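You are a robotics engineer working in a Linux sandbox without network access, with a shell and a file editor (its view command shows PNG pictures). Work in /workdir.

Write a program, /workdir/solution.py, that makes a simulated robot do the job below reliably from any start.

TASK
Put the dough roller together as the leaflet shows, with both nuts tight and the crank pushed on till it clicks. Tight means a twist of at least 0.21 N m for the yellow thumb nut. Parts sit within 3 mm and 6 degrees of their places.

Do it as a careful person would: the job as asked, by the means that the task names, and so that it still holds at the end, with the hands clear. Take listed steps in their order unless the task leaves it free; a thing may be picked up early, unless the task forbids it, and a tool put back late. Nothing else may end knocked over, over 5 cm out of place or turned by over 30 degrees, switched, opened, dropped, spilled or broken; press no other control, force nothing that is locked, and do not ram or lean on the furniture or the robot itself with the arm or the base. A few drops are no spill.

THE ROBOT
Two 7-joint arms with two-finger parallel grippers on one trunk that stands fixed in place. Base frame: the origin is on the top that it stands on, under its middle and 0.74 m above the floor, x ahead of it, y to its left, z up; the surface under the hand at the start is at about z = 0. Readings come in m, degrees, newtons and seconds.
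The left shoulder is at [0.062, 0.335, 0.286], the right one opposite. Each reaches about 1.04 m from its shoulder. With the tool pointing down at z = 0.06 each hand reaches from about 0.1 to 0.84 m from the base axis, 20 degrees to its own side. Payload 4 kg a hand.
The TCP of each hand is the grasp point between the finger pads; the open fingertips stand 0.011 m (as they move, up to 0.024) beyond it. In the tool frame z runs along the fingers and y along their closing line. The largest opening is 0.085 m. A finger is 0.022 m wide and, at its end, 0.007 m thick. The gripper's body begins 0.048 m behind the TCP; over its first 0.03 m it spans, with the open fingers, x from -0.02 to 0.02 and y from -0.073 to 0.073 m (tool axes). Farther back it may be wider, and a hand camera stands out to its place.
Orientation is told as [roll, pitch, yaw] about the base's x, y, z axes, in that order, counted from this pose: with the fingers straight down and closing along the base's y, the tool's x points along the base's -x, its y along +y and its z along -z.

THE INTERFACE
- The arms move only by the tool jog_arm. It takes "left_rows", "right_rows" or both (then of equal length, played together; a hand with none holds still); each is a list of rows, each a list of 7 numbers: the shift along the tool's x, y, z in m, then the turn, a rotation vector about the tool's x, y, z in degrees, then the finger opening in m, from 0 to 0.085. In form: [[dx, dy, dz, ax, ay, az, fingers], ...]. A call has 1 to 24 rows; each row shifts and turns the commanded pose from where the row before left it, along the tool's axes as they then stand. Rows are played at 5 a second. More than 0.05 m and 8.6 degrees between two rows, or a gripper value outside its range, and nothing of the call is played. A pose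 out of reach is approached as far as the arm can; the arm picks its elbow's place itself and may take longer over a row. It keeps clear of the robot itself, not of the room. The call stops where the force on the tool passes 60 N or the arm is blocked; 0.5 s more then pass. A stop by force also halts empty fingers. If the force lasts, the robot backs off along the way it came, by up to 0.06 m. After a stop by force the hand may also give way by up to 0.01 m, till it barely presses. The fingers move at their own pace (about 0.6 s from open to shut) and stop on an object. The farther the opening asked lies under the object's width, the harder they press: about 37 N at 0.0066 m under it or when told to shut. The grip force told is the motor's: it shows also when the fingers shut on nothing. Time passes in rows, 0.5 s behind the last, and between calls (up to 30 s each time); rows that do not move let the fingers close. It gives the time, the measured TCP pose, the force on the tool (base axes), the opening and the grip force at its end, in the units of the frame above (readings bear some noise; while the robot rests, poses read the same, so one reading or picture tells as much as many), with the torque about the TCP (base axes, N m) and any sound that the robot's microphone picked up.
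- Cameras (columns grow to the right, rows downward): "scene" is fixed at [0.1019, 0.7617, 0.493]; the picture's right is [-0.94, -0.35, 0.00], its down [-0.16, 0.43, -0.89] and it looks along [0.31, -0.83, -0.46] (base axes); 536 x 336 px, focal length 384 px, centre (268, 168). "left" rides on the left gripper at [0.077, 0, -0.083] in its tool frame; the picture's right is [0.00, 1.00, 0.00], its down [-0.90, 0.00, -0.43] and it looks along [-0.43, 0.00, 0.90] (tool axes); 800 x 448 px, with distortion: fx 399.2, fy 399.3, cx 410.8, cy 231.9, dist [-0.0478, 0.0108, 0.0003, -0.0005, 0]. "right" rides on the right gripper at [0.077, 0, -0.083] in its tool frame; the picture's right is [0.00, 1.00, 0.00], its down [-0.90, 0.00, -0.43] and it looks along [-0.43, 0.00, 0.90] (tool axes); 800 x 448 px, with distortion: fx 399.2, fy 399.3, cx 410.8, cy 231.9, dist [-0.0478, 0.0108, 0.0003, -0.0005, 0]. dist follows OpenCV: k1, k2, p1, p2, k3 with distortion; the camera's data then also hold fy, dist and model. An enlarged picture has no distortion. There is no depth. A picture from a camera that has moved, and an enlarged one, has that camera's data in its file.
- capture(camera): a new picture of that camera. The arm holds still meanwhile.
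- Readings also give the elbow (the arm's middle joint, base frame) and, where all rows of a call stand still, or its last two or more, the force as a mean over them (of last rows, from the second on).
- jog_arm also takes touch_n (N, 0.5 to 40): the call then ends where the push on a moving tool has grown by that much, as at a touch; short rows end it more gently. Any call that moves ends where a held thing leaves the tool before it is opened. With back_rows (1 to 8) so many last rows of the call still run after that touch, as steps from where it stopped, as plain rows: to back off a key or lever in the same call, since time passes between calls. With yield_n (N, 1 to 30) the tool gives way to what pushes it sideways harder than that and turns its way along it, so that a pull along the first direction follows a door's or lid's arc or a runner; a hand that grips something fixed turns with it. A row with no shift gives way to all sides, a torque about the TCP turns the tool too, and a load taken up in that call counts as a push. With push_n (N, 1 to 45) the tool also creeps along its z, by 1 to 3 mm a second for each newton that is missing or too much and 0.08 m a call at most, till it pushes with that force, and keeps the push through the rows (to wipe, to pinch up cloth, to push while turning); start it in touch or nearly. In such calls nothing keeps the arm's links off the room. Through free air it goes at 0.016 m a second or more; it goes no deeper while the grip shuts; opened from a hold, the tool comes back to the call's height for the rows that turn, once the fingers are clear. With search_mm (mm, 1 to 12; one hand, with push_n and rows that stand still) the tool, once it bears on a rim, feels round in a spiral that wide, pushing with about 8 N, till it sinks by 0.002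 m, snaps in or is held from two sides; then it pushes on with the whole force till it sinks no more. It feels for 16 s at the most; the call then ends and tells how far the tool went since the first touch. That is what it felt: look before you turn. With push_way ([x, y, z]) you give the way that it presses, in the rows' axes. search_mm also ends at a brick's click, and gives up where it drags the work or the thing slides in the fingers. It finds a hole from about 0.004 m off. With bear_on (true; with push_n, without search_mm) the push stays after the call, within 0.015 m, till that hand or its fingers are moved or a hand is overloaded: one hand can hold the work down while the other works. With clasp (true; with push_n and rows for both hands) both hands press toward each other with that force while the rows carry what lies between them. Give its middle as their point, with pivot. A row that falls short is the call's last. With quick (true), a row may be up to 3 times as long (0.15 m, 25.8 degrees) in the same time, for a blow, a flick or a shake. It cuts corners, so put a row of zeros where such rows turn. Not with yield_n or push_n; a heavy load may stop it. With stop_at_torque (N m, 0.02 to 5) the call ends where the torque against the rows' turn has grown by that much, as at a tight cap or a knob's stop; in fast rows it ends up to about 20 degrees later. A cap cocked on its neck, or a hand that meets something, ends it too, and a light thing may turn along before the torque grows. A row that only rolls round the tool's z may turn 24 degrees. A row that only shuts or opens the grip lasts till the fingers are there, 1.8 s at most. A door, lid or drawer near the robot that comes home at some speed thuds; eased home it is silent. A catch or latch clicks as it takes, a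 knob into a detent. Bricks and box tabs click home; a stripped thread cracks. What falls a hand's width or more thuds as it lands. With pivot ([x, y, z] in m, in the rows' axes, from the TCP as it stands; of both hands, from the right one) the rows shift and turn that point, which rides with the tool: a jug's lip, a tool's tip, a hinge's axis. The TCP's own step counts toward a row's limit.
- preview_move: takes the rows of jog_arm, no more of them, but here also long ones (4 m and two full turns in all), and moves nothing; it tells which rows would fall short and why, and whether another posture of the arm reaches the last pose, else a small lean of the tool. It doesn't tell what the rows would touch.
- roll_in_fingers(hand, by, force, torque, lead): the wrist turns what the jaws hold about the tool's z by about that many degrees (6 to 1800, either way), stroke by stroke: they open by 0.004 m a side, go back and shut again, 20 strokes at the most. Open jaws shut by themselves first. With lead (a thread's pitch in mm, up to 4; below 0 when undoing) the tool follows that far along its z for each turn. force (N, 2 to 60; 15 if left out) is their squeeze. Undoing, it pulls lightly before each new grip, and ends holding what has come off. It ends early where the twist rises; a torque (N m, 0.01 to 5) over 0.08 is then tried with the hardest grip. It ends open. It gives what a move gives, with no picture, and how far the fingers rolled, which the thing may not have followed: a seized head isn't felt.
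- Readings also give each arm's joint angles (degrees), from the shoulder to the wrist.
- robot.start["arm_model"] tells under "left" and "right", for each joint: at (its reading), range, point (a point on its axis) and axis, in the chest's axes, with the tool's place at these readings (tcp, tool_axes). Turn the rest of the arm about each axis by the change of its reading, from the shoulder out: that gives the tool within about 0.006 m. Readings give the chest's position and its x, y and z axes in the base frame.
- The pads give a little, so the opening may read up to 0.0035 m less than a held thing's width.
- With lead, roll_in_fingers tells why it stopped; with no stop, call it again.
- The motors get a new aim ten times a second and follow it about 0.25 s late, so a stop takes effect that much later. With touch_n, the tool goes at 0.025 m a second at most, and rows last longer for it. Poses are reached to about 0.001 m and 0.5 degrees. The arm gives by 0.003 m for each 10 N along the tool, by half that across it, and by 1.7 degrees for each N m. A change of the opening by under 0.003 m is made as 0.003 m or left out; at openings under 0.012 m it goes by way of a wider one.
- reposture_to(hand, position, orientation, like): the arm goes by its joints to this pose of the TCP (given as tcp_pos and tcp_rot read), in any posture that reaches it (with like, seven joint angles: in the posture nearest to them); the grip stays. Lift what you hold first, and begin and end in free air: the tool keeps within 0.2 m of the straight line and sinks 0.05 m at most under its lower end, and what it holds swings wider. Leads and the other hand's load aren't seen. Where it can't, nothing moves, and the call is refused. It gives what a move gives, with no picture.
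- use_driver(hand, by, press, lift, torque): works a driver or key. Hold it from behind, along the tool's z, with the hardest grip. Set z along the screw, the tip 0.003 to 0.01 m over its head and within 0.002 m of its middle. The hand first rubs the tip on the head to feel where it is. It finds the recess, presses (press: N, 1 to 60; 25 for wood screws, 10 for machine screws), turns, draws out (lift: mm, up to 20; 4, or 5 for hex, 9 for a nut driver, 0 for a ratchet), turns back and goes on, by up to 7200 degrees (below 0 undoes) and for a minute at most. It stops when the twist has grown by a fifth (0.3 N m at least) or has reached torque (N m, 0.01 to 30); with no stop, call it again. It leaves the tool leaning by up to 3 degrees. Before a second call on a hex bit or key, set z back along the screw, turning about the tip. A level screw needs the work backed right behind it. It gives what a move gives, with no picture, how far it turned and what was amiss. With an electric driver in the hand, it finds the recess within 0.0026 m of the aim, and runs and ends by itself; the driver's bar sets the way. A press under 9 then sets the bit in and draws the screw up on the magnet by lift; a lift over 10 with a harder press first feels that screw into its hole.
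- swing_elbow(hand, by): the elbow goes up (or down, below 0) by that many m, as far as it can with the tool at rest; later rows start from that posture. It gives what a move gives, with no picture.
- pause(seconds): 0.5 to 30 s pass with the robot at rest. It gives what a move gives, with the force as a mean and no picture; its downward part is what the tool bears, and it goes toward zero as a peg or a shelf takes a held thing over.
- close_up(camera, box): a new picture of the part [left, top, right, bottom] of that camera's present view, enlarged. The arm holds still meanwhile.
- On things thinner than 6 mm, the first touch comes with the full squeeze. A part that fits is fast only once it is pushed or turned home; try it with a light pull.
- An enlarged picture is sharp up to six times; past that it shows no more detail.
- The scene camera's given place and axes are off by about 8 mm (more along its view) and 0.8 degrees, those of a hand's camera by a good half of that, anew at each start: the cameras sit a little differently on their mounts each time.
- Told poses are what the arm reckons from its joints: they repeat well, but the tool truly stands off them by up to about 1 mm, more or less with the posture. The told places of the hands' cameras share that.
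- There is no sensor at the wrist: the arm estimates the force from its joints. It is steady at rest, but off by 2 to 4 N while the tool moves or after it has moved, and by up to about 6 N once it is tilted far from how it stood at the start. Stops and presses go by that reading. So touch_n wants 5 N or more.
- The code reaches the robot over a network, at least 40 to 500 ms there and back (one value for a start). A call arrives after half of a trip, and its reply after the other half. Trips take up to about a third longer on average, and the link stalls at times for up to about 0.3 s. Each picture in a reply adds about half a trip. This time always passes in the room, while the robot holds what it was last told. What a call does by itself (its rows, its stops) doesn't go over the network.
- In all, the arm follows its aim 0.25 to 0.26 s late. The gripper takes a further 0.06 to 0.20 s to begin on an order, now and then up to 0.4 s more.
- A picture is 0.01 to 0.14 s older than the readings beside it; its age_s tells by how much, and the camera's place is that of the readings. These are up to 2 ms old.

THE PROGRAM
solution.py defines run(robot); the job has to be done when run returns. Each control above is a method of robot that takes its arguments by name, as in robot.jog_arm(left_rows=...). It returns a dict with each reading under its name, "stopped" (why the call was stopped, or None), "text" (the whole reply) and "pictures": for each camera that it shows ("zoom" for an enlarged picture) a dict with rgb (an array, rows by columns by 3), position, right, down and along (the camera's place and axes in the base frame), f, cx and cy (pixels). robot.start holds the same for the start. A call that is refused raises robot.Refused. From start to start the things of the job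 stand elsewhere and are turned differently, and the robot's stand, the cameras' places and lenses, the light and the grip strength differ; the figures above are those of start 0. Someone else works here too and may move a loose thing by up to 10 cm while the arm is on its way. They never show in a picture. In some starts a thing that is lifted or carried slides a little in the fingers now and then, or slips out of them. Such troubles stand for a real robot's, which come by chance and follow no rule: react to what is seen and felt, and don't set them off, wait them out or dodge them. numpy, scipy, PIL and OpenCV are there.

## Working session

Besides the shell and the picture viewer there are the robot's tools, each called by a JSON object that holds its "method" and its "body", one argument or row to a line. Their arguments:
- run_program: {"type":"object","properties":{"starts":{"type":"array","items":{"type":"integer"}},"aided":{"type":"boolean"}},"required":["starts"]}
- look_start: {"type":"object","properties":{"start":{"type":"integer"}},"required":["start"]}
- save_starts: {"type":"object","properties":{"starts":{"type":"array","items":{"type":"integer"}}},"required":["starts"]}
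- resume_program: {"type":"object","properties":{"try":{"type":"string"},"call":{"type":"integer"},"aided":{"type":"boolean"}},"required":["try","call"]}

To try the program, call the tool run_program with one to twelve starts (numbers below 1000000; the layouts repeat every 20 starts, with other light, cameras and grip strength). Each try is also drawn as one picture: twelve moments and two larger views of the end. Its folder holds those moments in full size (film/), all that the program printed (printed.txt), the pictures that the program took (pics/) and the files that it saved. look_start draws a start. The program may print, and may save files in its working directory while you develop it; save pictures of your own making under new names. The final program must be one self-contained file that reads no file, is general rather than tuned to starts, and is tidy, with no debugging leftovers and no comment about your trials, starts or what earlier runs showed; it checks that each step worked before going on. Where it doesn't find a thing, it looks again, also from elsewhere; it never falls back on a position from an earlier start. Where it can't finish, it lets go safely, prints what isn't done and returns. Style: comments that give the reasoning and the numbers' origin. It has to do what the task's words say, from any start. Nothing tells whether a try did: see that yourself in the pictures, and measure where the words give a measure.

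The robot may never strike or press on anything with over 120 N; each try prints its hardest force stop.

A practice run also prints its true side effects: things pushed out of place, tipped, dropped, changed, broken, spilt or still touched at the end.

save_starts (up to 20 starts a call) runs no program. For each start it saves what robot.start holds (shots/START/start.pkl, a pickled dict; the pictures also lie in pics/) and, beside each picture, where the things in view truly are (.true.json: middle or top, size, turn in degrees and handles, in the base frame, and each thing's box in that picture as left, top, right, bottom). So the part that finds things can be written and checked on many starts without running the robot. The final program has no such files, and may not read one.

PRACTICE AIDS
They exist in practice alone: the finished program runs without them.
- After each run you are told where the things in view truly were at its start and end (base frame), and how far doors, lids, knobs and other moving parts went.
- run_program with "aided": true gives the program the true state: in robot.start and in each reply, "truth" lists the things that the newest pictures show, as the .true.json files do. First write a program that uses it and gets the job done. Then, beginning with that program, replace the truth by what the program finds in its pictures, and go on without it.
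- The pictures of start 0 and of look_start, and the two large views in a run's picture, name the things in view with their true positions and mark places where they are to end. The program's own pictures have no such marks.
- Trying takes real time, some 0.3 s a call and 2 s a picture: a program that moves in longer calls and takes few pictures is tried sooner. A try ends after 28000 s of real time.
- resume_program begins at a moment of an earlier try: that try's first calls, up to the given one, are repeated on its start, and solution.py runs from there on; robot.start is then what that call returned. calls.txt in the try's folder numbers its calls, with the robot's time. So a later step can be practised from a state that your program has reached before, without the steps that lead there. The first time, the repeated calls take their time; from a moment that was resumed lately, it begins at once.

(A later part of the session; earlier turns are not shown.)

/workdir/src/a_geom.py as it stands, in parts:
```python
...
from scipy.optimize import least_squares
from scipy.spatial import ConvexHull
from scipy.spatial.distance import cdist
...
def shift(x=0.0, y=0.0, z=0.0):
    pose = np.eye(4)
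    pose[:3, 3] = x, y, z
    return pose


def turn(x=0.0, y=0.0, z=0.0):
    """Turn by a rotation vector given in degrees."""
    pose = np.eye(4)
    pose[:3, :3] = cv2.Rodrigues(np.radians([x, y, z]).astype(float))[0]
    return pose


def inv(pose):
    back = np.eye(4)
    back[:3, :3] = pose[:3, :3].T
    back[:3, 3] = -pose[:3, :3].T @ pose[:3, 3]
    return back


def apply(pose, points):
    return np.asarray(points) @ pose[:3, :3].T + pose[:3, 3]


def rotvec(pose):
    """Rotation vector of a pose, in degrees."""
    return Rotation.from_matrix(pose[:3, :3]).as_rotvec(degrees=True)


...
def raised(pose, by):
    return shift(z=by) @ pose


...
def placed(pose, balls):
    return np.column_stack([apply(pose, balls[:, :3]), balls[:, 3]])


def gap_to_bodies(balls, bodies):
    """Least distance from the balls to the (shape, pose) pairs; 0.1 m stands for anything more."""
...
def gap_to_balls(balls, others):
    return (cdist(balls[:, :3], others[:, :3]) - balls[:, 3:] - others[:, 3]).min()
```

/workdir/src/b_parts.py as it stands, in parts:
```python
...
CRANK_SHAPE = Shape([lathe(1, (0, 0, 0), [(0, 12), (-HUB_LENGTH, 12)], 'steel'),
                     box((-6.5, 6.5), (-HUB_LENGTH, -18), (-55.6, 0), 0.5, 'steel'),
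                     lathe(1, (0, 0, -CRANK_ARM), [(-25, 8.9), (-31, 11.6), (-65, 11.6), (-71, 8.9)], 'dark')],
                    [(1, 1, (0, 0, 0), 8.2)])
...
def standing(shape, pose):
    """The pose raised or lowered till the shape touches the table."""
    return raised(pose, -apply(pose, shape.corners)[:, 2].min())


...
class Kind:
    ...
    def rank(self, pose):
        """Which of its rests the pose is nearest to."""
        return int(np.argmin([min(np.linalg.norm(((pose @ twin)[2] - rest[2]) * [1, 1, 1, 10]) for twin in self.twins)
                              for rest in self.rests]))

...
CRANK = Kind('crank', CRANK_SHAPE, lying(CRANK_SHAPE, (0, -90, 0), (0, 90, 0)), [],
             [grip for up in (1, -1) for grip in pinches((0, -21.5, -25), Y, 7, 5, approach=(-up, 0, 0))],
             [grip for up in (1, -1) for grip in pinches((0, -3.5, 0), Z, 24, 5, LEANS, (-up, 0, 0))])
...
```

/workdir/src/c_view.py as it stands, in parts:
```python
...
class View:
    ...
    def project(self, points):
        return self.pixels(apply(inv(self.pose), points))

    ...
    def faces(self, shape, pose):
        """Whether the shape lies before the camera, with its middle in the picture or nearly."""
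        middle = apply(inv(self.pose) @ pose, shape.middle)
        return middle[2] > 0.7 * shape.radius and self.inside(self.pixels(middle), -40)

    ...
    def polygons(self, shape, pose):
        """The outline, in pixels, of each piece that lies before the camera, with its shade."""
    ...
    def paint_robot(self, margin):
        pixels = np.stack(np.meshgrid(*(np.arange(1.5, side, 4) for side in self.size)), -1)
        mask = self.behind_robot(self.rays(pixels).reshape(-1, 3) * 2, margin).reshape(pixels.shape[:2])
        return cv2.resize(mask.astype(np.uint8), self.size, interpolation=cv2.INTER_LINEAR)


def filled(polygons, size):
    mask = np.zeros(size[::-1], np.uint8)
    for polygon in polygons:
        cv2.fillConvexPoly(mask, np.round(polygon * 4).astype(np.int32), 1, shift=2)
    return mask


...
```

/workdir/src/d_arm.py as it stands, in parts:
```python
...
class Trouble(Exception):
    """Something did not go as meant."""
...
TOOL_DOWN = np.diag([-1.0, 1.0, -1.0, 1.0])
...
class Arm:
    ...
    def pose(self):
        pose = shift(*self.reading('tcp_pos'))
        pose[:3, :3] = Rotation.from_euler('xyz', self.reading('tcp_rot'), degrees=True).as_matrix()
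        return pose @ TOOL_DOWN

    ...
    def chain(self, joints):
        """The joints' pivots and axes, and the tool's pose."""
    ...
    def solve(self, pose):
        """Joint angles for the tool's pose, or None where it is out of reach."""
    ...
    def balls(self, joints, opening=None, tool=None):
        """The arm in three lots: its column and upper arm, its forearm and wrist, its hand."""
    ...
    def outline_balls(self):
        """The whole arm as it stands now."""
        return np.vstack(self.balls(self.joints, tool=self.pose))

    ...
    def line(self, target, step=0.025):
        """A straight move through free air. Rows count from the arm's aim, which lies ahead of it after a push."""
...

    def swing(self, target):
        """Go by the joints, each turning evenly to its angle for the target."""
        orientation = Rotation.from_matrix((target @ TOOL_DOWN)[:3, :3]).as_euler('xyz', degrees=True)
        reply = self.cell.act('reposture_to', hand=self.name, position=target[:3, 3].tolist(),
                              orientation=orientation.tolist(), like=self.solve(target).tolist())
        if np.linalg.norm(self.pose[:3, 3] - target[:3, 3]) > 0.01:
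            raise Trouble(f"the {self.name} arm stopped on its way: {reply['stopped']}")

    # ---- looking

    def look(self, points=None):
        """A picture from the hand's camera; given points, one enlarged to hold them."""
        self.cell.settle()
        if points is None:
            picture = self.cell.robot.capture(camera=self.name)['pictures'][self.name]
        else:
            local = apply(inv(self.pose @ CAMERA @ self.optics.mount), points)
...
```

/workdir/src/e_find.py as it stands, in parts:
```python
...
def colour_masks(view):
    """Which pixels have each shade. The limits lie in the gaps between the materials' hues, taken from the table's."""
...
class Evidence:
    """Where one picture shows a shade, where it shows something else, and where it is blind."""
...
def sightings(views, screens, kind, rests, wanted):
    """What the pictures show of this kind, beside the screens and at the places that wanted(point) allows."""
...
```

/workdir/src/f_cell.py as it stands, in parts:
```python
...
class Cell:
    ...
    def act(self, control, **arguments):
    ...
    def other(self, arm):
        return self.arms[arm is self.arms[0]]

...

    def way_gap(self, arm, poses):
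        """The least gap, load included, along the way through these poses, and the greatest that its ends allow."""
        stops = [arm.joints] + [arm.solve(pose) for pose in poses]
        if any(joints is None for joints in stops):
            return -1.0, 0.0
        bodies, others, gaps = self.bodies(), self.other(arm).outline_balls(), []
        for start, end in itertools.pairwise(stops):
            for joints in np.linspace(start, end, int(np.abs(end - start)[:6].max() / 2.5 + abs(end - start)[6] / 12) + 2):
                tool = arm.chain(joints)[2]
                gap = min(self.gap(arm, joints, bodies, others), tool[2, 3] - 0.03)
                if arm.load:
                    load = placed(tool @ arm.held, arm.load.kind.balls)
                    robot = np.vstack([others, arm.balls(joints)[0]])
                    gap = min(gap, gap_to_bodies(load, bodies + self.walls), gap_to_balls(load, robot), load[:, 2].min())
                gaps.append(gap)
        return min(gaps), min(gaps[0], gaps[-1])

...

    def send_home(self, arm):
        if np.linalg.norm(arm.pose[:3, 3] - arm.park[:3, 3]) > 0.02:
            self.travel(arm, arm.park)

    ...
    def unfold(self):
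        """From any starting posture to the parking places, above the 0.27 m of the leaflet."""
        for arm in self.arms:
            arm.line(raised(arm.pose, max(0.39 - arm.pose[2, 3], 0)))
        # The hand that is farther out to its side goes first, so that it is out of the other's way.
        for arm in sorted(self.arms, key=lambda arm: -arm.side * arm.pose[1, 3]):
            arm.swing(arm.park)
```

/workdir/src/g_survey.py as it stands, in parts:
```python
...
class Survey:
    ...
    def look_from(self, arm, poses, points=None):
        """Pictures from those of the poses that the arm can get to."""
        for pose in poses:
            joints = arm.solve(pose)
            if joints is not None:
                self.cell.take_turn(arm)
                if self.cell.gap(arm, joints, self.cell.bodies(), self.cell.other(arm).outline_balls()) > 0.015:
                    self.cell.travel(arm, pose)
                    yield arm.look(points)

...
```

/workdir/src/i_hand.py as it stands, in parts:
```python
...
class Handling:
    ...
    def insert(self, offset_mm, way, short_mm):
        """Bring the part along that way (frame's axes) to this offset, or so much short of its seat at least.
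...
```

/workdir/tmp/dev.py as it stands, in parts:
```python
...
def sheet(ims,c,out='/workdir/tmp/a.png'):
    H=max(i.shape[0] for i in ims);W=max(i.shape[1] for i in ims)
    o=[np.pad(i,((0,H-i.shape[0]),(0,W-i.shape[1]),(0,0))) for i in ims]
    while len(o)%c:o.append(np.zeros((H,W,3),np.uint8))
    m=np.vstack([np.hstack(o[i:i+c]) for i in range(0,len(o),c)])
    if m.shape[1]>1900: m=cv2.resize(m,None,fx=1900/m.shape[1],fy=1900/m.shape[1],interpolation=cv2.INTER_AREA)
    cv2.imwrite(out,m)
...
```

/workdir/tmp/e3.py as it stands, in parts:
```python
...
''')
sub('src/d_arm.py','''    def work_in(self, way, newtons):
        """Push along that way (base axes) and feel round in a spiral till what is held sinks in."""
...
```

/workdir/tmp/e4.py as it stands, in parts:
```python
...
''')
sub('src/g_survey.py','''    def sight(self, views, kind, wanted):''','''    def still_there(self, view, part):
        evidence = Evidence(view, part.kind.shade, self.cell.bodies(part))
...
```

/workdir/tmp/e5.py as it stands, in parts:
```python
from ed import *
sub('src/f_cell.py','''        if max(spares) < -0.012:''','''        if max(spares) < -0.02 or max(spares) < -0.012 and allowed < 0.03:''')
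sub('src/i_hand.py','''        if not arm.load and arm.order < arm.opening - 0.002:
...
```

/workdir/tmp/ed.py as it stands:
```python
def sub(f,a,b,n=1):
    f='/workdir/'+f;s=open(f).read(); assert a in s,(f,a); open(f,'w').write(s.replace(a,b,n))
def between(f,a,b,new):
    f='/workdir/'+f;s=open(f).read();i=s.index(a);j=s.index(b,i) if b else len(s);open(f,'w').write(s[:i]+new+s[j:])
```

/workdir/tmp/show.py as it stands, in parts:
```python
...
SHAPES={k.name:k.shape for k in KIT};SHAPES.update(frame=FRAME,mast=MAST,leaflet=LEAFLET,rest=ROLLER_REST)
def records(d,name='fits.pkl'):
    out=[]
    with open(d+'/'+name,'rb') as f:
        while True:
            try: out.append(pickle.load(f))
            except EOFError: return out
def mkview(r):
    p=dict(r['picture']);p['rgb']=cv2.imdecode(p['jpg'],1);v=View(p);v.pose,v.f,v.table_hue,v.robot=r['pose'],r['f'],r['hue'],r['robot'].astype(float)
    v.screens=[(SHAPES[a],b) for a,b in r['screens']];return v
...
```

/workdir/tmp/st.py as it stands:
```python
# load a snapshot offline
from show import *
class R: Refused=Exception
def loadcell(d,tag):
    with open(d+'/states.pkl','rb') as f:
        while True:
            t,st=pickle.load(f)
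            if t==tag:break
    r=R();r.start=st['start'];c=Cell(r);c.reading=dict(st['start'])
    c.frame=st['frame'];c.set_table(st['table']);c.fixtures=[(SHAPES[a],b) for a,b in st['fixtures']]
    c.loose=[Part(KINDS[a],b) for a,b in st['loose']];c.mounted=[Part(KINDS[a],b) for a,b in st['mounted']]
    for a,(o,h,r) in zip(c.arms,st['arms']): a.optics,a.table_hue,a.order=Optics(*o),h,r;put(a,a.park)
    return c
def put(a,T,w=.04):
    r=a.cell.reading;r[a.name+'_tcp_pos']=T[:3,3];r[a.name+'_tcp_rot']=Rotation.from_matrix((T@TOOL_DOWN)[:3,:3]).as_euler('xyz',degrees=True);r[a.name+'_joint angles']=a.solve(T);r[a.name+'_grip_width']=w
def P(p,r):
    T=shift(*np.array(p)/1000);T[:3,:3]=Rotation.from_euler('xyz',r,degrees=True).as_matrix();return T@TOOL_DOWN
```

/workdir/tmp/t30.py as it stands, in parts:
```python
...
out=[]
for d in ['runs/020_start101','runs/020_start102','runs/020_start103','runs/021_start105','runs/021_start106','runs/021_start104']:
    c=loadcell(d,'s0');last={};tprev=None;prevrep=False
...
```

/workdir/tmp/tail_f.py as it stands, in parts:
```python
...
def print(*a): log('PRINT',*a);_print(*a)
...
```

```bash
cd /workdir && python3 - <<'E'
import sys;sys.path.insert(0,'tmp')
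from ed import *
sub('src/a_geom.py','from scipy.spatial import ConvexHull','from scipy.sparse.csgraph import dijkstra\nfrom scipy.spatial import ConvexHull')
between('src/d_arm.py','    def swing(self, target):','    # ---- looking','''    def reposture(self, target, joints):
        orientation = Rotation.from_matrix((target @ TOOL_DOWN)[:3, :3]).as_euler('xyz', degrees=True)
        reply = self.cell.act('reposture_to', hand=self.name, position=target[:3, 3].tolist(),
                              orientation=orientation.tolist(), like=joints.tolist())
        if np.linalg.norm(self.pose[:3, 3] - target[:3, 3]) > 0.01:
            raise Trouble(f"the {self.name} arm stopped on its way: {reply['stopped']}")

    def swing(self, joints):
        """Turn all joints evenly to these angles. The robot keeps its tool near the straight line, so it would cut
        across a wide arc; an arc is therefore taken in pieces that bulge by 35 mm at the most."""
        for count in itertools.count(1):
            stops = np.linspace(self.joints, joints, 2 * count + 1)
            tools = np.array([self.chain(stop)[2] for stop in stops])
            places = tools[:, :3, 3]
            if np.linalg.norm(places[1::2] - (places[:-1:2] + places[2::2]) / 2, axis=1).max() < 0.035:
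                break
        for tool, stop in zip(tools[2::2], stops[2::2]):
            self.reposture(tool, stop)

''')
between('src/f_cell.py','    def way_gap(self','    def send_home','''    def passing_gap(self, arm, joints, bodies, others):
        """The gap of the arm and its load on their way, the table included, and where the tool is then."""
        tool = arm.chain(joints)[2]
        near, _, hand = arm.balls(joints, tool=tool)
        gap = min(self.gap(arm, joints, bodies, others), (hand[:, 2] - hand[:, 3]).min())
        if arm.load:
            load = placed(tool @ arm.held, arm.load.kind.balls)
            gap = min(gap, gap_to_bodies(load, bodies + self.walls), gap_to_balls(load, np.vstack([others, near])),
                      load[:, 2].min())
        return gap, tool[:3, 3]

    @staticmethod
    def detours(arm, start, goal):
        """Postures to go round things by: over either end, and drawn in high above the table between them."""
        stops = [arm.solve(arm.park)]
        for end in (start, goal):
            stops += [arm.solve(raised(arm.chain(end)[2], by)) for by in (0.04, 0.1, 0.2, 0.3)]
            stops += [end - arm.senses * [0, by, 0, 0, 0, 0, 0] for by in (10, 25)]
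        for share, reach, z in itertools.product((0, 0.5, 1), (0.3, 0.45), (0.32, 0.45)):
            between = start + share * (goal - start)
            bearing = turn(z=between[0] * arm.senses[0])
            if (stop := arm.solve(shift(*arm.shoulder[:2], z) @ bearing @ shift(reach) @ turn(z=180) @ TOOL_DOWN)) is not None:
                stops += [np.append(stop[:6], between[6]), np.append(stop[:4], between[4:])]
        return [stop for stop in stops if stop is not None]

    def route(self, arm, target):
        """The postures by which the arm gets through free air to the target soonest, or None."""
        if (goal := arm.solve(target)) is None:
            return None
        bodies, others = self.bodies(), self.other(arm).outline_balls()
        stops = np.array([arm.joints, goal, *self.detours(arm, arm.joints, goal)])
        ends = [self.passing_gap(arm, joints, bodies, others) for joints in stops[:2]]

        def free(joints, margin):
            # Near an end that is tighter than the margin, the way may be as tight.
            gap, place = self.passing_gap(arm, joints, bodies, others)
            return gap >= min(margin, *(at_end - 0.003 + 4 * margin * np.linalg.norm(place - end) for at_end, end in ends))

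        @functools.cache
        def clear(first, second, margin):
            turns = np.abs(stops[second] - stops[first])
            way = np.linspace(stops[first], stops[second], int(turns[:6].max() / 2 + turns[6] / 12) + 2)
            return all(free(joints, margin) for offset in range(4) for joints in way[offset::4])

        # 30 mm leave room for a load that hangs askew; less is taken only where there is no other way.
        for margin in (0.03, 0.018, 0.008):
            # A swing takes two seconds, and one more for each 20 degrees. Legs are checked as they come up.
            seconds = cdist(stops, stops, 'chebyshev') / 20 + 2
            while (following := dijkstra(seconds, indices=1, return_predecessors=True)[1])[0] >= 0:
                path = [0]
                while path[-1] != 1:
                    path.append(following[path[-1]])
                legs = sorted(map(sorted, itertools.pairwise(path)))
                if (leg := next((leg for leg in legs if not clear(*leg, margin)), None)) is None:
                    return stops[path[1:]]
                seconds[leg, leg[::-1]] = 0
        return None

    def reach(self, arm, target):
        """Bring the hand to the target if there is a way; tells whether there was."""
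        if (stops := self.route(arm, target)) is None:
            return False
        for joints in stops:
            if np.abs(joints - arm.joints).max() > 3:
                arm.swing(joints)
        if np.linalg.norm(arm.pose[:3, 3] - target[:3, 3]) > 0.003:
            arm.line(target)
        return True

    def travel(self, arm, target):
        if not self.reach(arm, target):
            raise Trouble(f'no clear way for the {arm.name} hand')

''')
sub('src/f_cell.py','            arm.swing(arm.park)','            arm.reposture(arm.park, arm.solve(arm.park))')
sub('src/g_survey.py','''                if self.cell.gap(arm, joints, self.cell.bodies(), self.cell.other(arm).outline_balls()) > 0.015:
                    self.cell.travel(arm, pose)
                    yield''','''                gap = self.cell.gap(arm, joints, self.cell.bodies(), self.cell.other(arm).outline_balls())
                if gap > 0.015 and self.cell.reach(arm, pose):
                    yield''')
E
cat > tmp/t31.py <<'E'
from st import *
import time
# consistency of solve and chain
c=loadcell('runs/021_start104','s0')
rng=np.random.default_rng(0)
for a in c.arms:
    e=[]
    for _ in range(300):
        j=rng.uniform(a.LOWEST,a.HIGHEST);j[2]=0;T=a.chain(j)[2];k=a.solve(T)
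        if k is not None: U=a.chain(k)[2];e.append((np.linalg.norm((U-T)[:3,3])*1000,np.linalg.norm(rotvec(U@inv(T)))))
    print(a.name,np.max(e,0),np.median(e,0))
# random routes between hover / look poses
bad=0;ts=[];ls=[]
for d in ['runs/021_start104','runs/021_start105','runs/020_start101']:
    c=loadcell(d,'s0')
    for it in range(60):
        a=c.arms[it%2];put(c.other(a),c.other(a).park);Ts=[];a.load=None
        while len(Ts)<2:
            T=shift(rng.uniform(-.05,.65),rng.uniform(-.5,.6),rng.uniform(.08,.2))@turn(z=rng.uniform(0,360))@turn(y=rng.uniform(-55,55))@TOOL_DOWN
            j=a.solve(T)
            if j is not None and c.gap(a,j,c.bodies(),c.other(a).outline_balls(),.04)>.003:Ts.append(T)
        put(a,Ts[0]);t=time.process_time();r=c.route(a,Ts[1]);ts.append(time.process_time()-t)
        if r is None: bad+=1;print('none',d,a.name,a.joints,a.solve(Ts[1]),ts[-1],[c.passing_gap(a,a.solve(T),c.bodies(),c.other(a).outline_balls()) for T in Ts])
        else: ls.append(len(r))
        put(a,a.park)
print(bad,np.percentile(ts,[50,90,99,100]),np.bincount(ls))
E
python3 tmp/t31.py
```

```text
left [1.382 0.019] [1.226 0.009]
right [1.433 0.019] [1.256 0.01 ]
none runs/021_start104 right [143.767  35.437  -0.    136.396  42.187  49.471   7.945] [ 59.141  29.13   -0.    112.084 -58.457  22.783  89.985] 12.058089021 [(np.float64(0.04193643421155437), array([ 0.036, -0.118,  0.093])), (np.float64(0.012469444945076649), array([0.244, 0.18 , 0.147]))]
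none runs/021_start104 right [-139.681   -3.043   -0.     139.757   -8.075   58.189  -20.276] [  73.687   60.42    -0.      40.168   -6.195   78.251 -100.22 ] 4.070276545000002 [(np.float64(0.009065121847245297), array([-0.003, -0.434,  0.18 ])), (np.float64(0.019982209299821474), array([0.219, 0.334, 0.128]))]
none runs/021_start105 right [151.583  36.434  -0.    130.668  22.863  65.535   6.153] [ 62.846  52.576  -0.     51.57  -14.074  74.286  85.286] 10.719855972000005 [(np.float64(0.042852690921996305), array([ 0.027, -0.189,  0.135])), (np.float64(0.08657817785642756), array([0.291, 0.282, 0.164]))]
none runs/021_start105 left [  51.918   55.105    0.      55.856  -22.515   54.853 -119.714] [128.48   30.038   0.    110.718   8.908  79.704   8.57 ] 2.883575454999999 [(0.1, array([ 0.428, -0.298,  0.132])), (np.float64(0.008353078760293321), array([-0.036,  0.136,  0.173]))]
none runs/020_start101 right [148.52   43.012  -0.    119.172  10.517  67.59    4.184] [74.935 39.11  -0.    97.138 12.312 88.062 11.923] 10.314332497999999 [(np.float64(0.06791746855099084), array([-0.043, -0.207,  0.096])), (np.float64(0.060934105090810424), array([ 0.193, -0.084,  0.168]))]
5 [ 0.113  0.526 10.399 12.058] [  0  68 100   6   1]
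```

```bash
cd /workdir && python3 - <<'E'
import sys;sys.path.insert(0,'tmp')
from ed import *
sub('src/f_cell.py',"for share, reach, z in itertools.product((0, 0.5, 1), (0.3, 0.45), (0.32, 0.45)):","for share, (reach, z) in itertools.product((0, 0.5, 1), ((0.45, 0.32), (0.3, 0.32), (0.35, 0.45), (0.17, 0.42))):")
E
python3 tmp/t31.py | tail -4 | cut -c1-200; tmp/lg runs/021_start106 170 | awk '/STEP .* crank/{f=1} /STEP .* wooden/{f=0} f' | grep -v -e ' rep ' -e ' jog ' | head -50
```

```text
right [1.433 0.019] [1.256 0.01 ]
none runs/021_start104 right [-139.681   -3.043   -0.     139.757   -8.075   58.189  -20.276] [  73.687   60.42    -0.      40.168   -6.195   78.251 -100.22 ] 5.251937828999999 [(np.float64(0.00906512
none runs/021_start105 left [  51.918   55.105    0.      55.856  -22.515   54.853 -119.714] [128.48   30.038   0.    110.718   8.908  79.704   8.57 ] 2.714168635 [(0.1, array([ 0.428, -0.298,  0.132]
2 [ 0.097  0.32   4.239 10.127] [  0  68 100   9   1]
STEP 10 crank
PLAN crank right 5.7 [331.3 -313.59 12.07] rank 0 tilt 10 slide 0.0 table 1.6s
 notice 0.5s ['feed :0.51'] 
PRINT Trouble: the crank is not between the fingers as meant.
 notice 0.8s ['thumb:0.80', 'feed :0.57', 'white:0.35', 'top p:0.83'] shifted [('white block', ([2.61, 2.63, 0. ]))]
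 notice 0.4s ['feed :0.62', 'white:0.31'] shifted [('white block', ([-1.69, 3.8 , 0. ]))]
 notice 0.2s ['feed :0.69'] 
 notice 0.6s ['blue :0.82', 'thumb:0.74', 'thumb:0.21', 'feed :0.70', 'white:0.30'] shifted [('thumb nut', ([-1.16, 1.76, 0. ])), ('white block', ([2.61, -3.26, 0. ]))]
 notice 1.1s ['white:0.35', 'feed :0.85', 'top p:0.89'] shifted [('white block', ([-3.18, -4.07, 0. ]))]
 notice 0.6s ['white:0.51', 'red b:0.88', 'blue :0.81'] shifted [('white block', ([4.23, -4.22, 0. ])), ('blue block', ([0.84, -7.49, 0. ]))]
 notice 1.9s ['steel:0.46', 'blue :0.84', 'thumb:0.70', 'thumb:0.90', 'feed :0.58', 'white:0.43', 'top p:0.89'] shifted [('white block', ([0.81, -7.42, 0. ]))]
 notice 1.4s ['steel:0.38', 'white:0.88', 'blue :0.88', 'top p:0.89'] shifted [('blue block', ([1.18, -2.2 , 0. ]))]
 notice 0.7s ['red b:0.62', 'top p:0.69'] 
 notice 0.3s ['red b:0.87', 'blue :0.89', 'thumb:0.66'] 
 notice 0.6s ['steel:0.47', 'white:0.62', 'blue :0.71', 'thumb:0.75'] shifted [('steel roller', ([-0.23, -2.13, 0. ]))]
 notice 1.1s ['thumb:0.79', 'feed :0.58', 'white:0.35', 'top p:0.83'] shifted [('thumb nut', ([-0.03, 2.41, 0. ])), ('white block', ([-1.54, 6.89, 0. ]))]
 notice 0.4s ['feed :0.62', 'white:0.30'] shifted [('white block', ([-2.16, 3.7 , 0. ]))]
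 notice 0.2s ['feed :0.69'] 
 notice 0.6s ['blue :0.81', 'thumb:0.75', 'thumb:0.18', 'feed :0.70', 'white:0.33'] shifted [('blue block', ([0.01, 2.6 , 0. ])), ('thumb nut', ([-1.46, 2.4 , 0. ])), ('w
 notice 1.1s ['white:0.50', 'feed :0.85', 'top p:0.89'] shifted [('white block', ([-0.31, 2.29, 0. ])), ('feed table', ([2. , 0.6, 0. ]))]
 notice 0.7s ['white:0.51', 'red b:0.87', 'blue :0.82'] shifted [('blue block', ([-0.57, 2.61, 0. ]))]
 notice 2.0s ['steel:0.47', 'blue :0.86', 'thumb:0.71', 'thumb:0.88', 'feed :0.59', 'white:0.47', 'top p:0.89'] shifted [('steel roller', ([-1.01, 2.21, 0. ])), ('white b
 notice 1.4s ['steel:0.36', 'white:0.86', 'blue :0.88', 'top p:0.87'] 
 notice 0.7s ['red b:0.64', 'top p:0.68'] 
 notice 0.4s ['red b:0.86', 'blue :0.89', 'thumb:0.67'] 
 notice 0.4s ['steel:0.47', 'white:0.62', 'blue :0.73', 'thumb:0.74'] shifted [('steel roller', ([0.02, -2.3 , 0. ]))]
PRINT FAILED crank the crank is nowhere to be seen
 TRUTH crank [0.474, -0.145, 0.012] -1.0 89
```

```bash
cd /workdir && tmp/lg runs/021_start106 250 | grep -n -i -E "crank" | head -20 | cut -c1-330; tmp/lg runs/021_start106 100 | awk '/STEP .* crank/{f=1} /STEP .* wooden/{f=0} f' | grep -e ' rep ' -e ' jog ' | head -14
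```

```text
556: notice 1.5s ['feed :0.62', 'top p:0.79', 'crank:0.25'] lost [('crank', ([0.47, -0.15, 0.01]))] new [('feed table', ([329.66, -287.26, 13. ]), 0), ('crank', ([331.3 , -313.59, 12.07]), 0)] shifted [('top plate', ([0.23, 2.53, 0. ]))]
624:STEP 10 crank
625:PLAN crank right 5.7 [331.3 -313.59 12.07] rank 0 tilt 10 slide 0.0 table 1.6s
633:PRINT Trouble: the crank is not between the fingers as meant.
683:PRINT FAILED crank the crank is nowhere to be seen
684: TRUTH crank [0.474, -0.145, 0.012] -1.0 89
 #775 t1632 rep l [300.1 470.1 400.2] [0. 0.1 -179.9] F [1.7 -1.4 -0.6] w 21.2 0.1 
 #776 t1634 jog r 2 [299.7 -339.9 399.9] [0. 0. 179.9] F [1.1 1. 0.5] w 44.1 0.1 
 #777 t1637 rep r [365.2 -287.3 100.1] [0.1 -9.7 -178.1] F [-1. -0.4 2.7] w 44.1 0.1 
 #780 t1641 jog r 1 [365.9 -288.5 76.1] [-0.2 -10.4 -178.1] F [-0.4 0. 3.5] w 44.1 0.0 
 #781 t1644 jog r 10 {'touch_n': 10} [365.9 -287.1 30.6] [0. -10. -178.2] F [0.7 -0.1 3. ] w 44.1 0.
 #784 t1648 jog r 2 [365.7 -287. 30.6] [0. -10. -178.2] F [0.5 -0.2 2.9] w 0.0 34.0 
 #786 t1651 jog r 2 [365.7 -287. 30.6] [0. -10. -178.2] F [0.5 -0.2 2.8] w 8.1 0.0 
 #787 t1654 jog r 7 [365.9 -287.5 111.1] [0. -9.9 -178.2] F [0.4 0. 0.9] w 8.1 0.0 
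 #788 t1656 rep r [390.6 -287. 223.1] [-0.1 10.5 179.8] F [-0.2 0.8 -0.2] w 8.1 0.1 
 #791 t1664 rep r [374.4 -310.3 223.4] [-0.1 10.2 110.2] F [-0.5 0.3 1.9] w 8.1 0.1 
 #794 t1676 rep r [374.3 -264.2 222.9] [-0.1 10.7 -110.2] F [0.1 -0.6 -0.1] w 8.1 0.1 
 #797 t1686 rep r [471.2 -99.9 313.5] [0.2 15.5 -179.9] F [-0.2 -1. -0.6] w 8.1 0.0 
 #800 t1691 rep r [271. -100.4 313.6] [-0.2 15.5 180. ] F [0.1 0.4 0. ] w 8.1 0.1 
 #803 t1697 rep r [162.9 -88.4 296.8] [-0.1 0.5 145.1] F [1.3 -0.9 1.5] w 8.1 0.0 
```

```bash
cd /workdir && tmp/cl 400 < runs/021_start106/log.txt | grep -B3 "lost \[('crank'" | cut -c1-100; cat > tmp/t32.py <<'E'
from show import *
R=[r for r in records('runs/021_start106') if r['tag']=='notice']
T=standing(CRANK_SHAPE,shift(0,0,0)@turn(0,-90,0))
ims=[]
for r in R:
    v=mkview(r);p=v.project(np.array([.474,-.145,.012]))
    if r['n']>640 and r['n']<830 and 20<p[0]<780 and 20<p[1]<430 and apply(inv(v.pose),[.474,-.145,.012])[2]>0:
        bodies=[(SHAPES[a],b) for a,b in r['bodies'] if a!='crank']
        s=sightings([v],bodies,CRANK,CRANK.rests,lambda s:np.linalg.norm(s[:2]-[.474,-.145])<.06)
        print(r['n'],p,[(round(x.score,2),round(x.sharpness,2),CRANK.rank(x.pose)) for x in s])
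        e=Evidence(v,CRANK.shade,bodies);x,y=p.astype(int)
        im=np.clip(v.rgb,0,255).astype(np.uint8)[:,:,::-1];m=np.dstack([e.mask*255]*3).astype(np.uint8)
        c=lambda i:cv2.resize(np.pad(i,((90,90),(90,90),(0,0)))[y:y+180,x:x+180],(270,270))
        ims.append(np.vstack([c(im),c(m)]))
sheet(ims[:6],6)
E
python3 tmp/t32.py
```

```text
 #688 t1440 jog r 2 [326.9 -338.8 104.4] [4.2 -10.3 179.5] F [0.3 -0.8 1.3] M [-0.02 0.01 0.26] w 8.
 #689 t1442 rep r [351.2 -338.5 223.4] [0.1 10.4 -179.9] F [0.4 -0.2 -0.8] M [0. 0.13 0.18] w 8.1 0.
 #691 capture {'camera': 'right'}
 notice 1.5s ['feed :0.62', 'top p:0.79', 'crank:0.25'] lost [('crank', array([0.47, -0.15, 0.01]))]
691 [140.054  31.474] []
726 [115.634 186.783] [(np.float32(0.25), 0.48, 0)]
742 [479.104  80.802] [(np.float32(0.28), 0.43, 0)]
757 [660.563 214.547] []
774 [661.464 217.138] []
790 [220.499  90.429] []
793 [238.776 334.784] []
799 [452.59  207.543] []
809 [649.057 210.98 ] []
825 [221.216  89.107] []
828 [238.807 335.639] []
```

View /workdir/tmp/a.png

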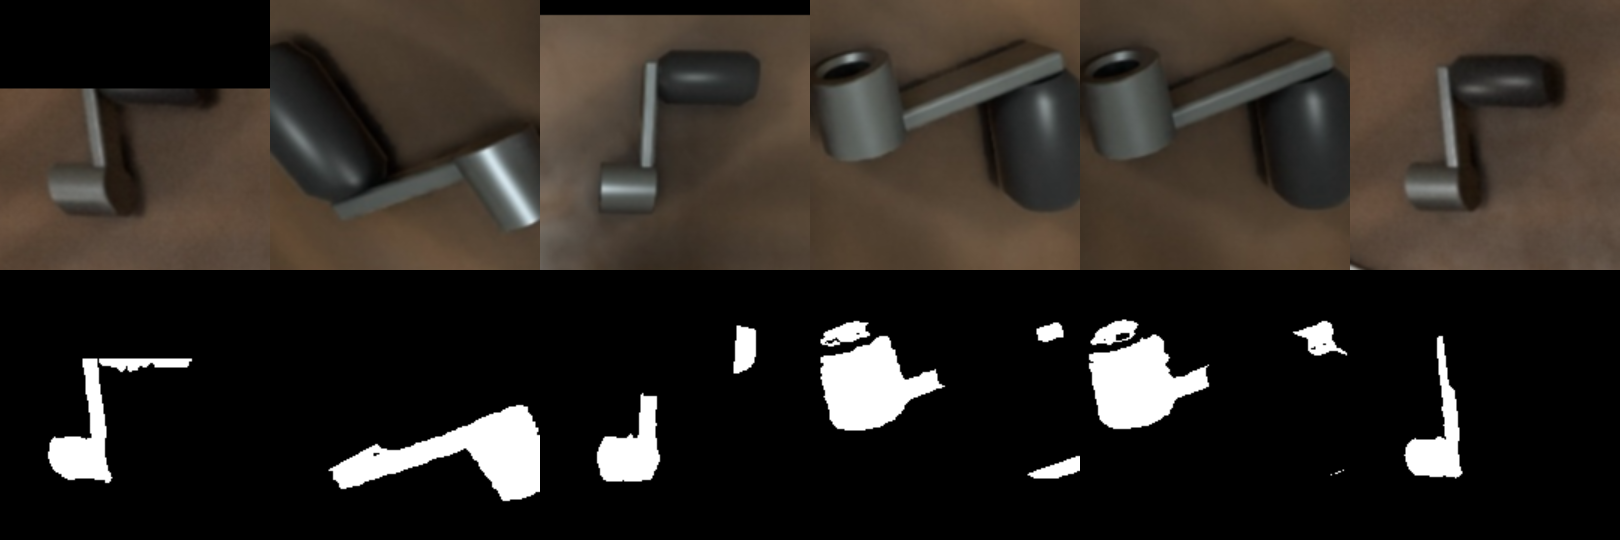

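```bash
cd /workdir && sed -n 1,140p src/c_view.py | grep -n -e 'def ' -e 'class '; cat > tmp/t33.py <<'E'
from show import *
res=collections.defaultdict(list)
for d in ['runs/020_start100','runs/020_start101','runs/020_start102','runs/020_start103','runs/021_start105']:
  for r in [r for r in records(d) if r['tag']=='notice'][:22]:
    v=mkview(r);m=colour_masks(v);rob=v.paint_robot(.002)>0;g=v.rgb[...,1]
    tab=m['table']&~rob
    if tab.sum()<5000: continue
    ref=np.median(g[tab])
    for a,b in r['bodies']:
        if a not in('white block','feed table','crank','top plate','steel roller') or not v.faces(SHAPES[a],b):continue
        for sh in set(SHAPES[a].shades):
            mm=filled([p for p,s in v.polygons(SHAPES[a],b) if s==sh],np.array(g.shape[::-1]))
            oth=[p for p,s in v.polygons(SHAPES[a],b) if s!=sh]
            if oth and sh!='dark': mm=mm&~filled(oth,np.array(g.shape[::-1]))
            mm=(cv2.erode(mm,np.ones((3,3),np.uint8))>0)&m['white']&~rob
            if mm.sum()>100: res[a,str(sh)].append(np.percentile(g[mm]/ref,[10,50,90]))
for k,x in res.items():
    x=np.array(x);print(k,len(x),'p10',np.percentile(x[:,0],[2,10,50,98]).round(2),'p50',np.percentile(x[:,1],[2,10,50,90,98]).round(2),'p90',np.percentile(x[:,2],[2,50,90,98]).round(2))
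E
python3 tmp/t33.py; grep -n "def paint" -A14 src/c_view.py | head -60; grep -n "^def spread" -A8 src/c_view.py;  grep -n "^def fit" -A32 src/c_view.py
```

```text
10:class View:
13:    def __init__(self, picture, optics=NOMINAL_OPTICS, table_hue=None):
36:    def correct(self, optics):
40:    def pixels(self, in_camera):
43:    def project(self, points):
46:    def rays(self, pixels):
50:    def on_level(self, pixels, z):
55:    def inside(self, pixels, margin=0):
58:    def faces(self, shape, pose):
63:    def sample(self, image, pixels):
67:    def polygons(self, shape, pose):
77:    def paint(self, bodies, shades):
83:    def behind_robot(self, in_camera, margin):
92:    def paint_robot(self, margin):
98:def filled(polygons, size):
105:def outline(view, shape, pose, count=300):
('feed table', 'white') 35 p10 [1.18 1.26 1.54 2.53] p50 [1.63 1.84 2.52 2.97 3.14] p90 [1.75 2.71 3.25 3.51]
('white block', 'white') 58 p10 [0.71 0.77 0.97 1.74] p50 [1.09 1.28 1.96 2.4  2.77] p90 [1.77 2.5  2.82 3.13]
('crank', 'dark') 16 p10 [0.32 0.36 0.42 0.48] p50 [0.4  0.52 0.58 0.68 0.7 ] p90 [0.62 1.11 1.26 1.34]
('crank', 'steel') 17 p10 [0.45 0.51 0.72 0.9 ] p50 [0.92 1.   1.18 1.54 1.55] p90 [1.28 1.83 2.51 2.56]
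('steel roller', 'steel') 34 p10 [0.9  0.98 1.18 1.72] p50 [1.13 1.33 1.59 2.08 2.13] p90 [1.57 2.49 3.14 3.52]
('top plate', 'dark') 27 p10 [0.27 0.29 0.42 1.48] p50 [0.34 0.39 0.61 1.71 1.9 ] p90 [0.53 0.79 1.85 2.06]
('top plate', 'steel') 32 p10 [0.67 1.24 1.82 3.05] p50 [1.44 1.62 2.1  2.91 3.2 ] p90 [1.56 2.33 3.05 3.31]
77:    def paint(self, bodies, shades):
78-        """Masks of the pixels that the (shape, pose) pairs cover: with any piece, and with one of these shades."""
79-        polygons = [each for body in bodies for each in self.polygons(*body)]
80-        return (filled([polygon for polygon, _ in polygons], self.size),
81-                filled([polygon for polygon, shade in polygons if shade in shades], self.size))
82-
83-    def behind_robot(self, in_camera, margin):
84-        """Which of these points (in the camera's axes) the robot hides, grown by a margin."""
85-        balls = placed(inv(self.pose), self.robot).astype(np.float32)
86-        balls = balls[balls[:, 2] > 0]
87-        length = np.linalg.norm(in_camera, axis=1)[:, None]
88-        ahead = (in_camera / length).astype(np.float32) @ balls[:, :3].T
89-        grazing = np.sqrt(np.maximum((balls[:, :3] ** 2).sum(1) - (balls[:, 3] + margin) ** 2, 1e-6))
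90-        return np.any((ahead > grazing) & (ahead < length), axis=1)
91-
92:    def paint_robot(self, margin):
93-        pixels = np.stack(np.meshgrid(*(np.arange(1.5, side, 4) for side in self.size)), -1)
94-        mask = self.behind_robot(self.rays(pixels).reshape(-1, 3) * 2, margin).reshape(pixels.shape[:2])
95-        return cv2.resize(mask.astype(np.uint8), self.size, interpolation=cv2.INTER_LINEAR)
96-
97-
98-def filled(polygons, size):
99-    mask = np.zeros(size[::-1], np.uint8)
100-    for polygon in polygons:
101-        cv2.fillConvexPoly(mask, np.round(polygon * 4).astype(np.int32), 1, shift=2)
102-    return mask
103-
104-
105-def outline(view, shape, pose, count=300):
106-    """Points of the shape's visible contours (in its own axes) and their outward normals in the picture."""
240:def spread(xy_mm=0.0, z_mm=0.0, tilt=0.0, yaw=0.0):
241-    """Slack for fit: level shift, height, tilt and turn about the vertical (degrees)."""
242-    return np.diag([xy_mm * MM, xy_mm * MM, z_mm * MM, *np.radians([tilt, tilt, yaw])])
243-
244-
245-def calibrate(views, shape, poses):
246-    """A hand camera's true optics, from views in which a standing shape has been fitted one by one.
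247-
248-    Only with the true mount and focal length does the shape stand at one place in all of them. Returns the optics,
210:def fit(views, shape, pose, slack, reach_mm, count=300):
211-    """Slide the shape till its contours lie on the pictures' edges.
212-
213-    slack holds how far the pose is expected to be off, as a 6 x n matrix whose columns are nudges of one standard
214-    deviation; reach_mm is how far edges are first looked for. Returns the pose and the share of the contour (0..1)
215-    that lies on a clear edge."""
216-    start, weights = pose, np.zeros(slack.shape[1])
217-    per_mm = [view.f * MM / max(apply(inv(view.pose) @ pose, shape.middle)[2], 0.03) for view in views]
218-    reaches = [reach_mm]
219-    while reaches[-1] * max(per_mm) > 3:
220-        reaches.append(reaches[-1] / 2)
221-    for reach in reaches + reaches[-1:]:
222-        spans = [max(reach * k, 2.5) for k in per_mm]
223-        matches = [Match(view, shape, pose, span, count) for view, span in zip(views, spans)]
224-        if sum(len(match.points) for match in matches) < 12:
225-            return pose, 0.0
226-        for narrowing in (0.7, 0.5, 0.35, 0.35):
227-            normal, pull = np.eye(len(weights)), -weights
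228-            for match, span in zip(matches, spans):
229-                gaps, belief = match.misfit(pose, span * narrowing)
230-                rows = match.gradient(pose) @ slack
231-                # Neighbouring points err together, so each counts as if it were as uncertain as the search is wide.
232-                weighted = rows * (belief / (0.6 * span) ** 2)[:, None]
233-                normal, pull = normal + weighted.T @ rows, pull + weighted.T @ gaps
234-            weights = weights + np.linalg.solve(normal, pull)
235-            pose = nudged(start, slack @ weights)
236-    belief = np.concatenate([match.misfit(pose, max(1.5, 0.5 * k))[1] for match, k in zip(matches, per_mm)])
237-    return pose, float(belief.mean())
238-
239-
240-def spread(xy_mm=0.0, z_mm=0.0, tilt=0.0, yaw=0.0):
241-    """Slack for fit: level shift, height, tilt and turn about the vertical (degrees)."""
242-    return np.diag([xy_mm * MM, xy_mm * MM, z_mm * MM, *np.radians([tilt, tilt, yaw])])
```

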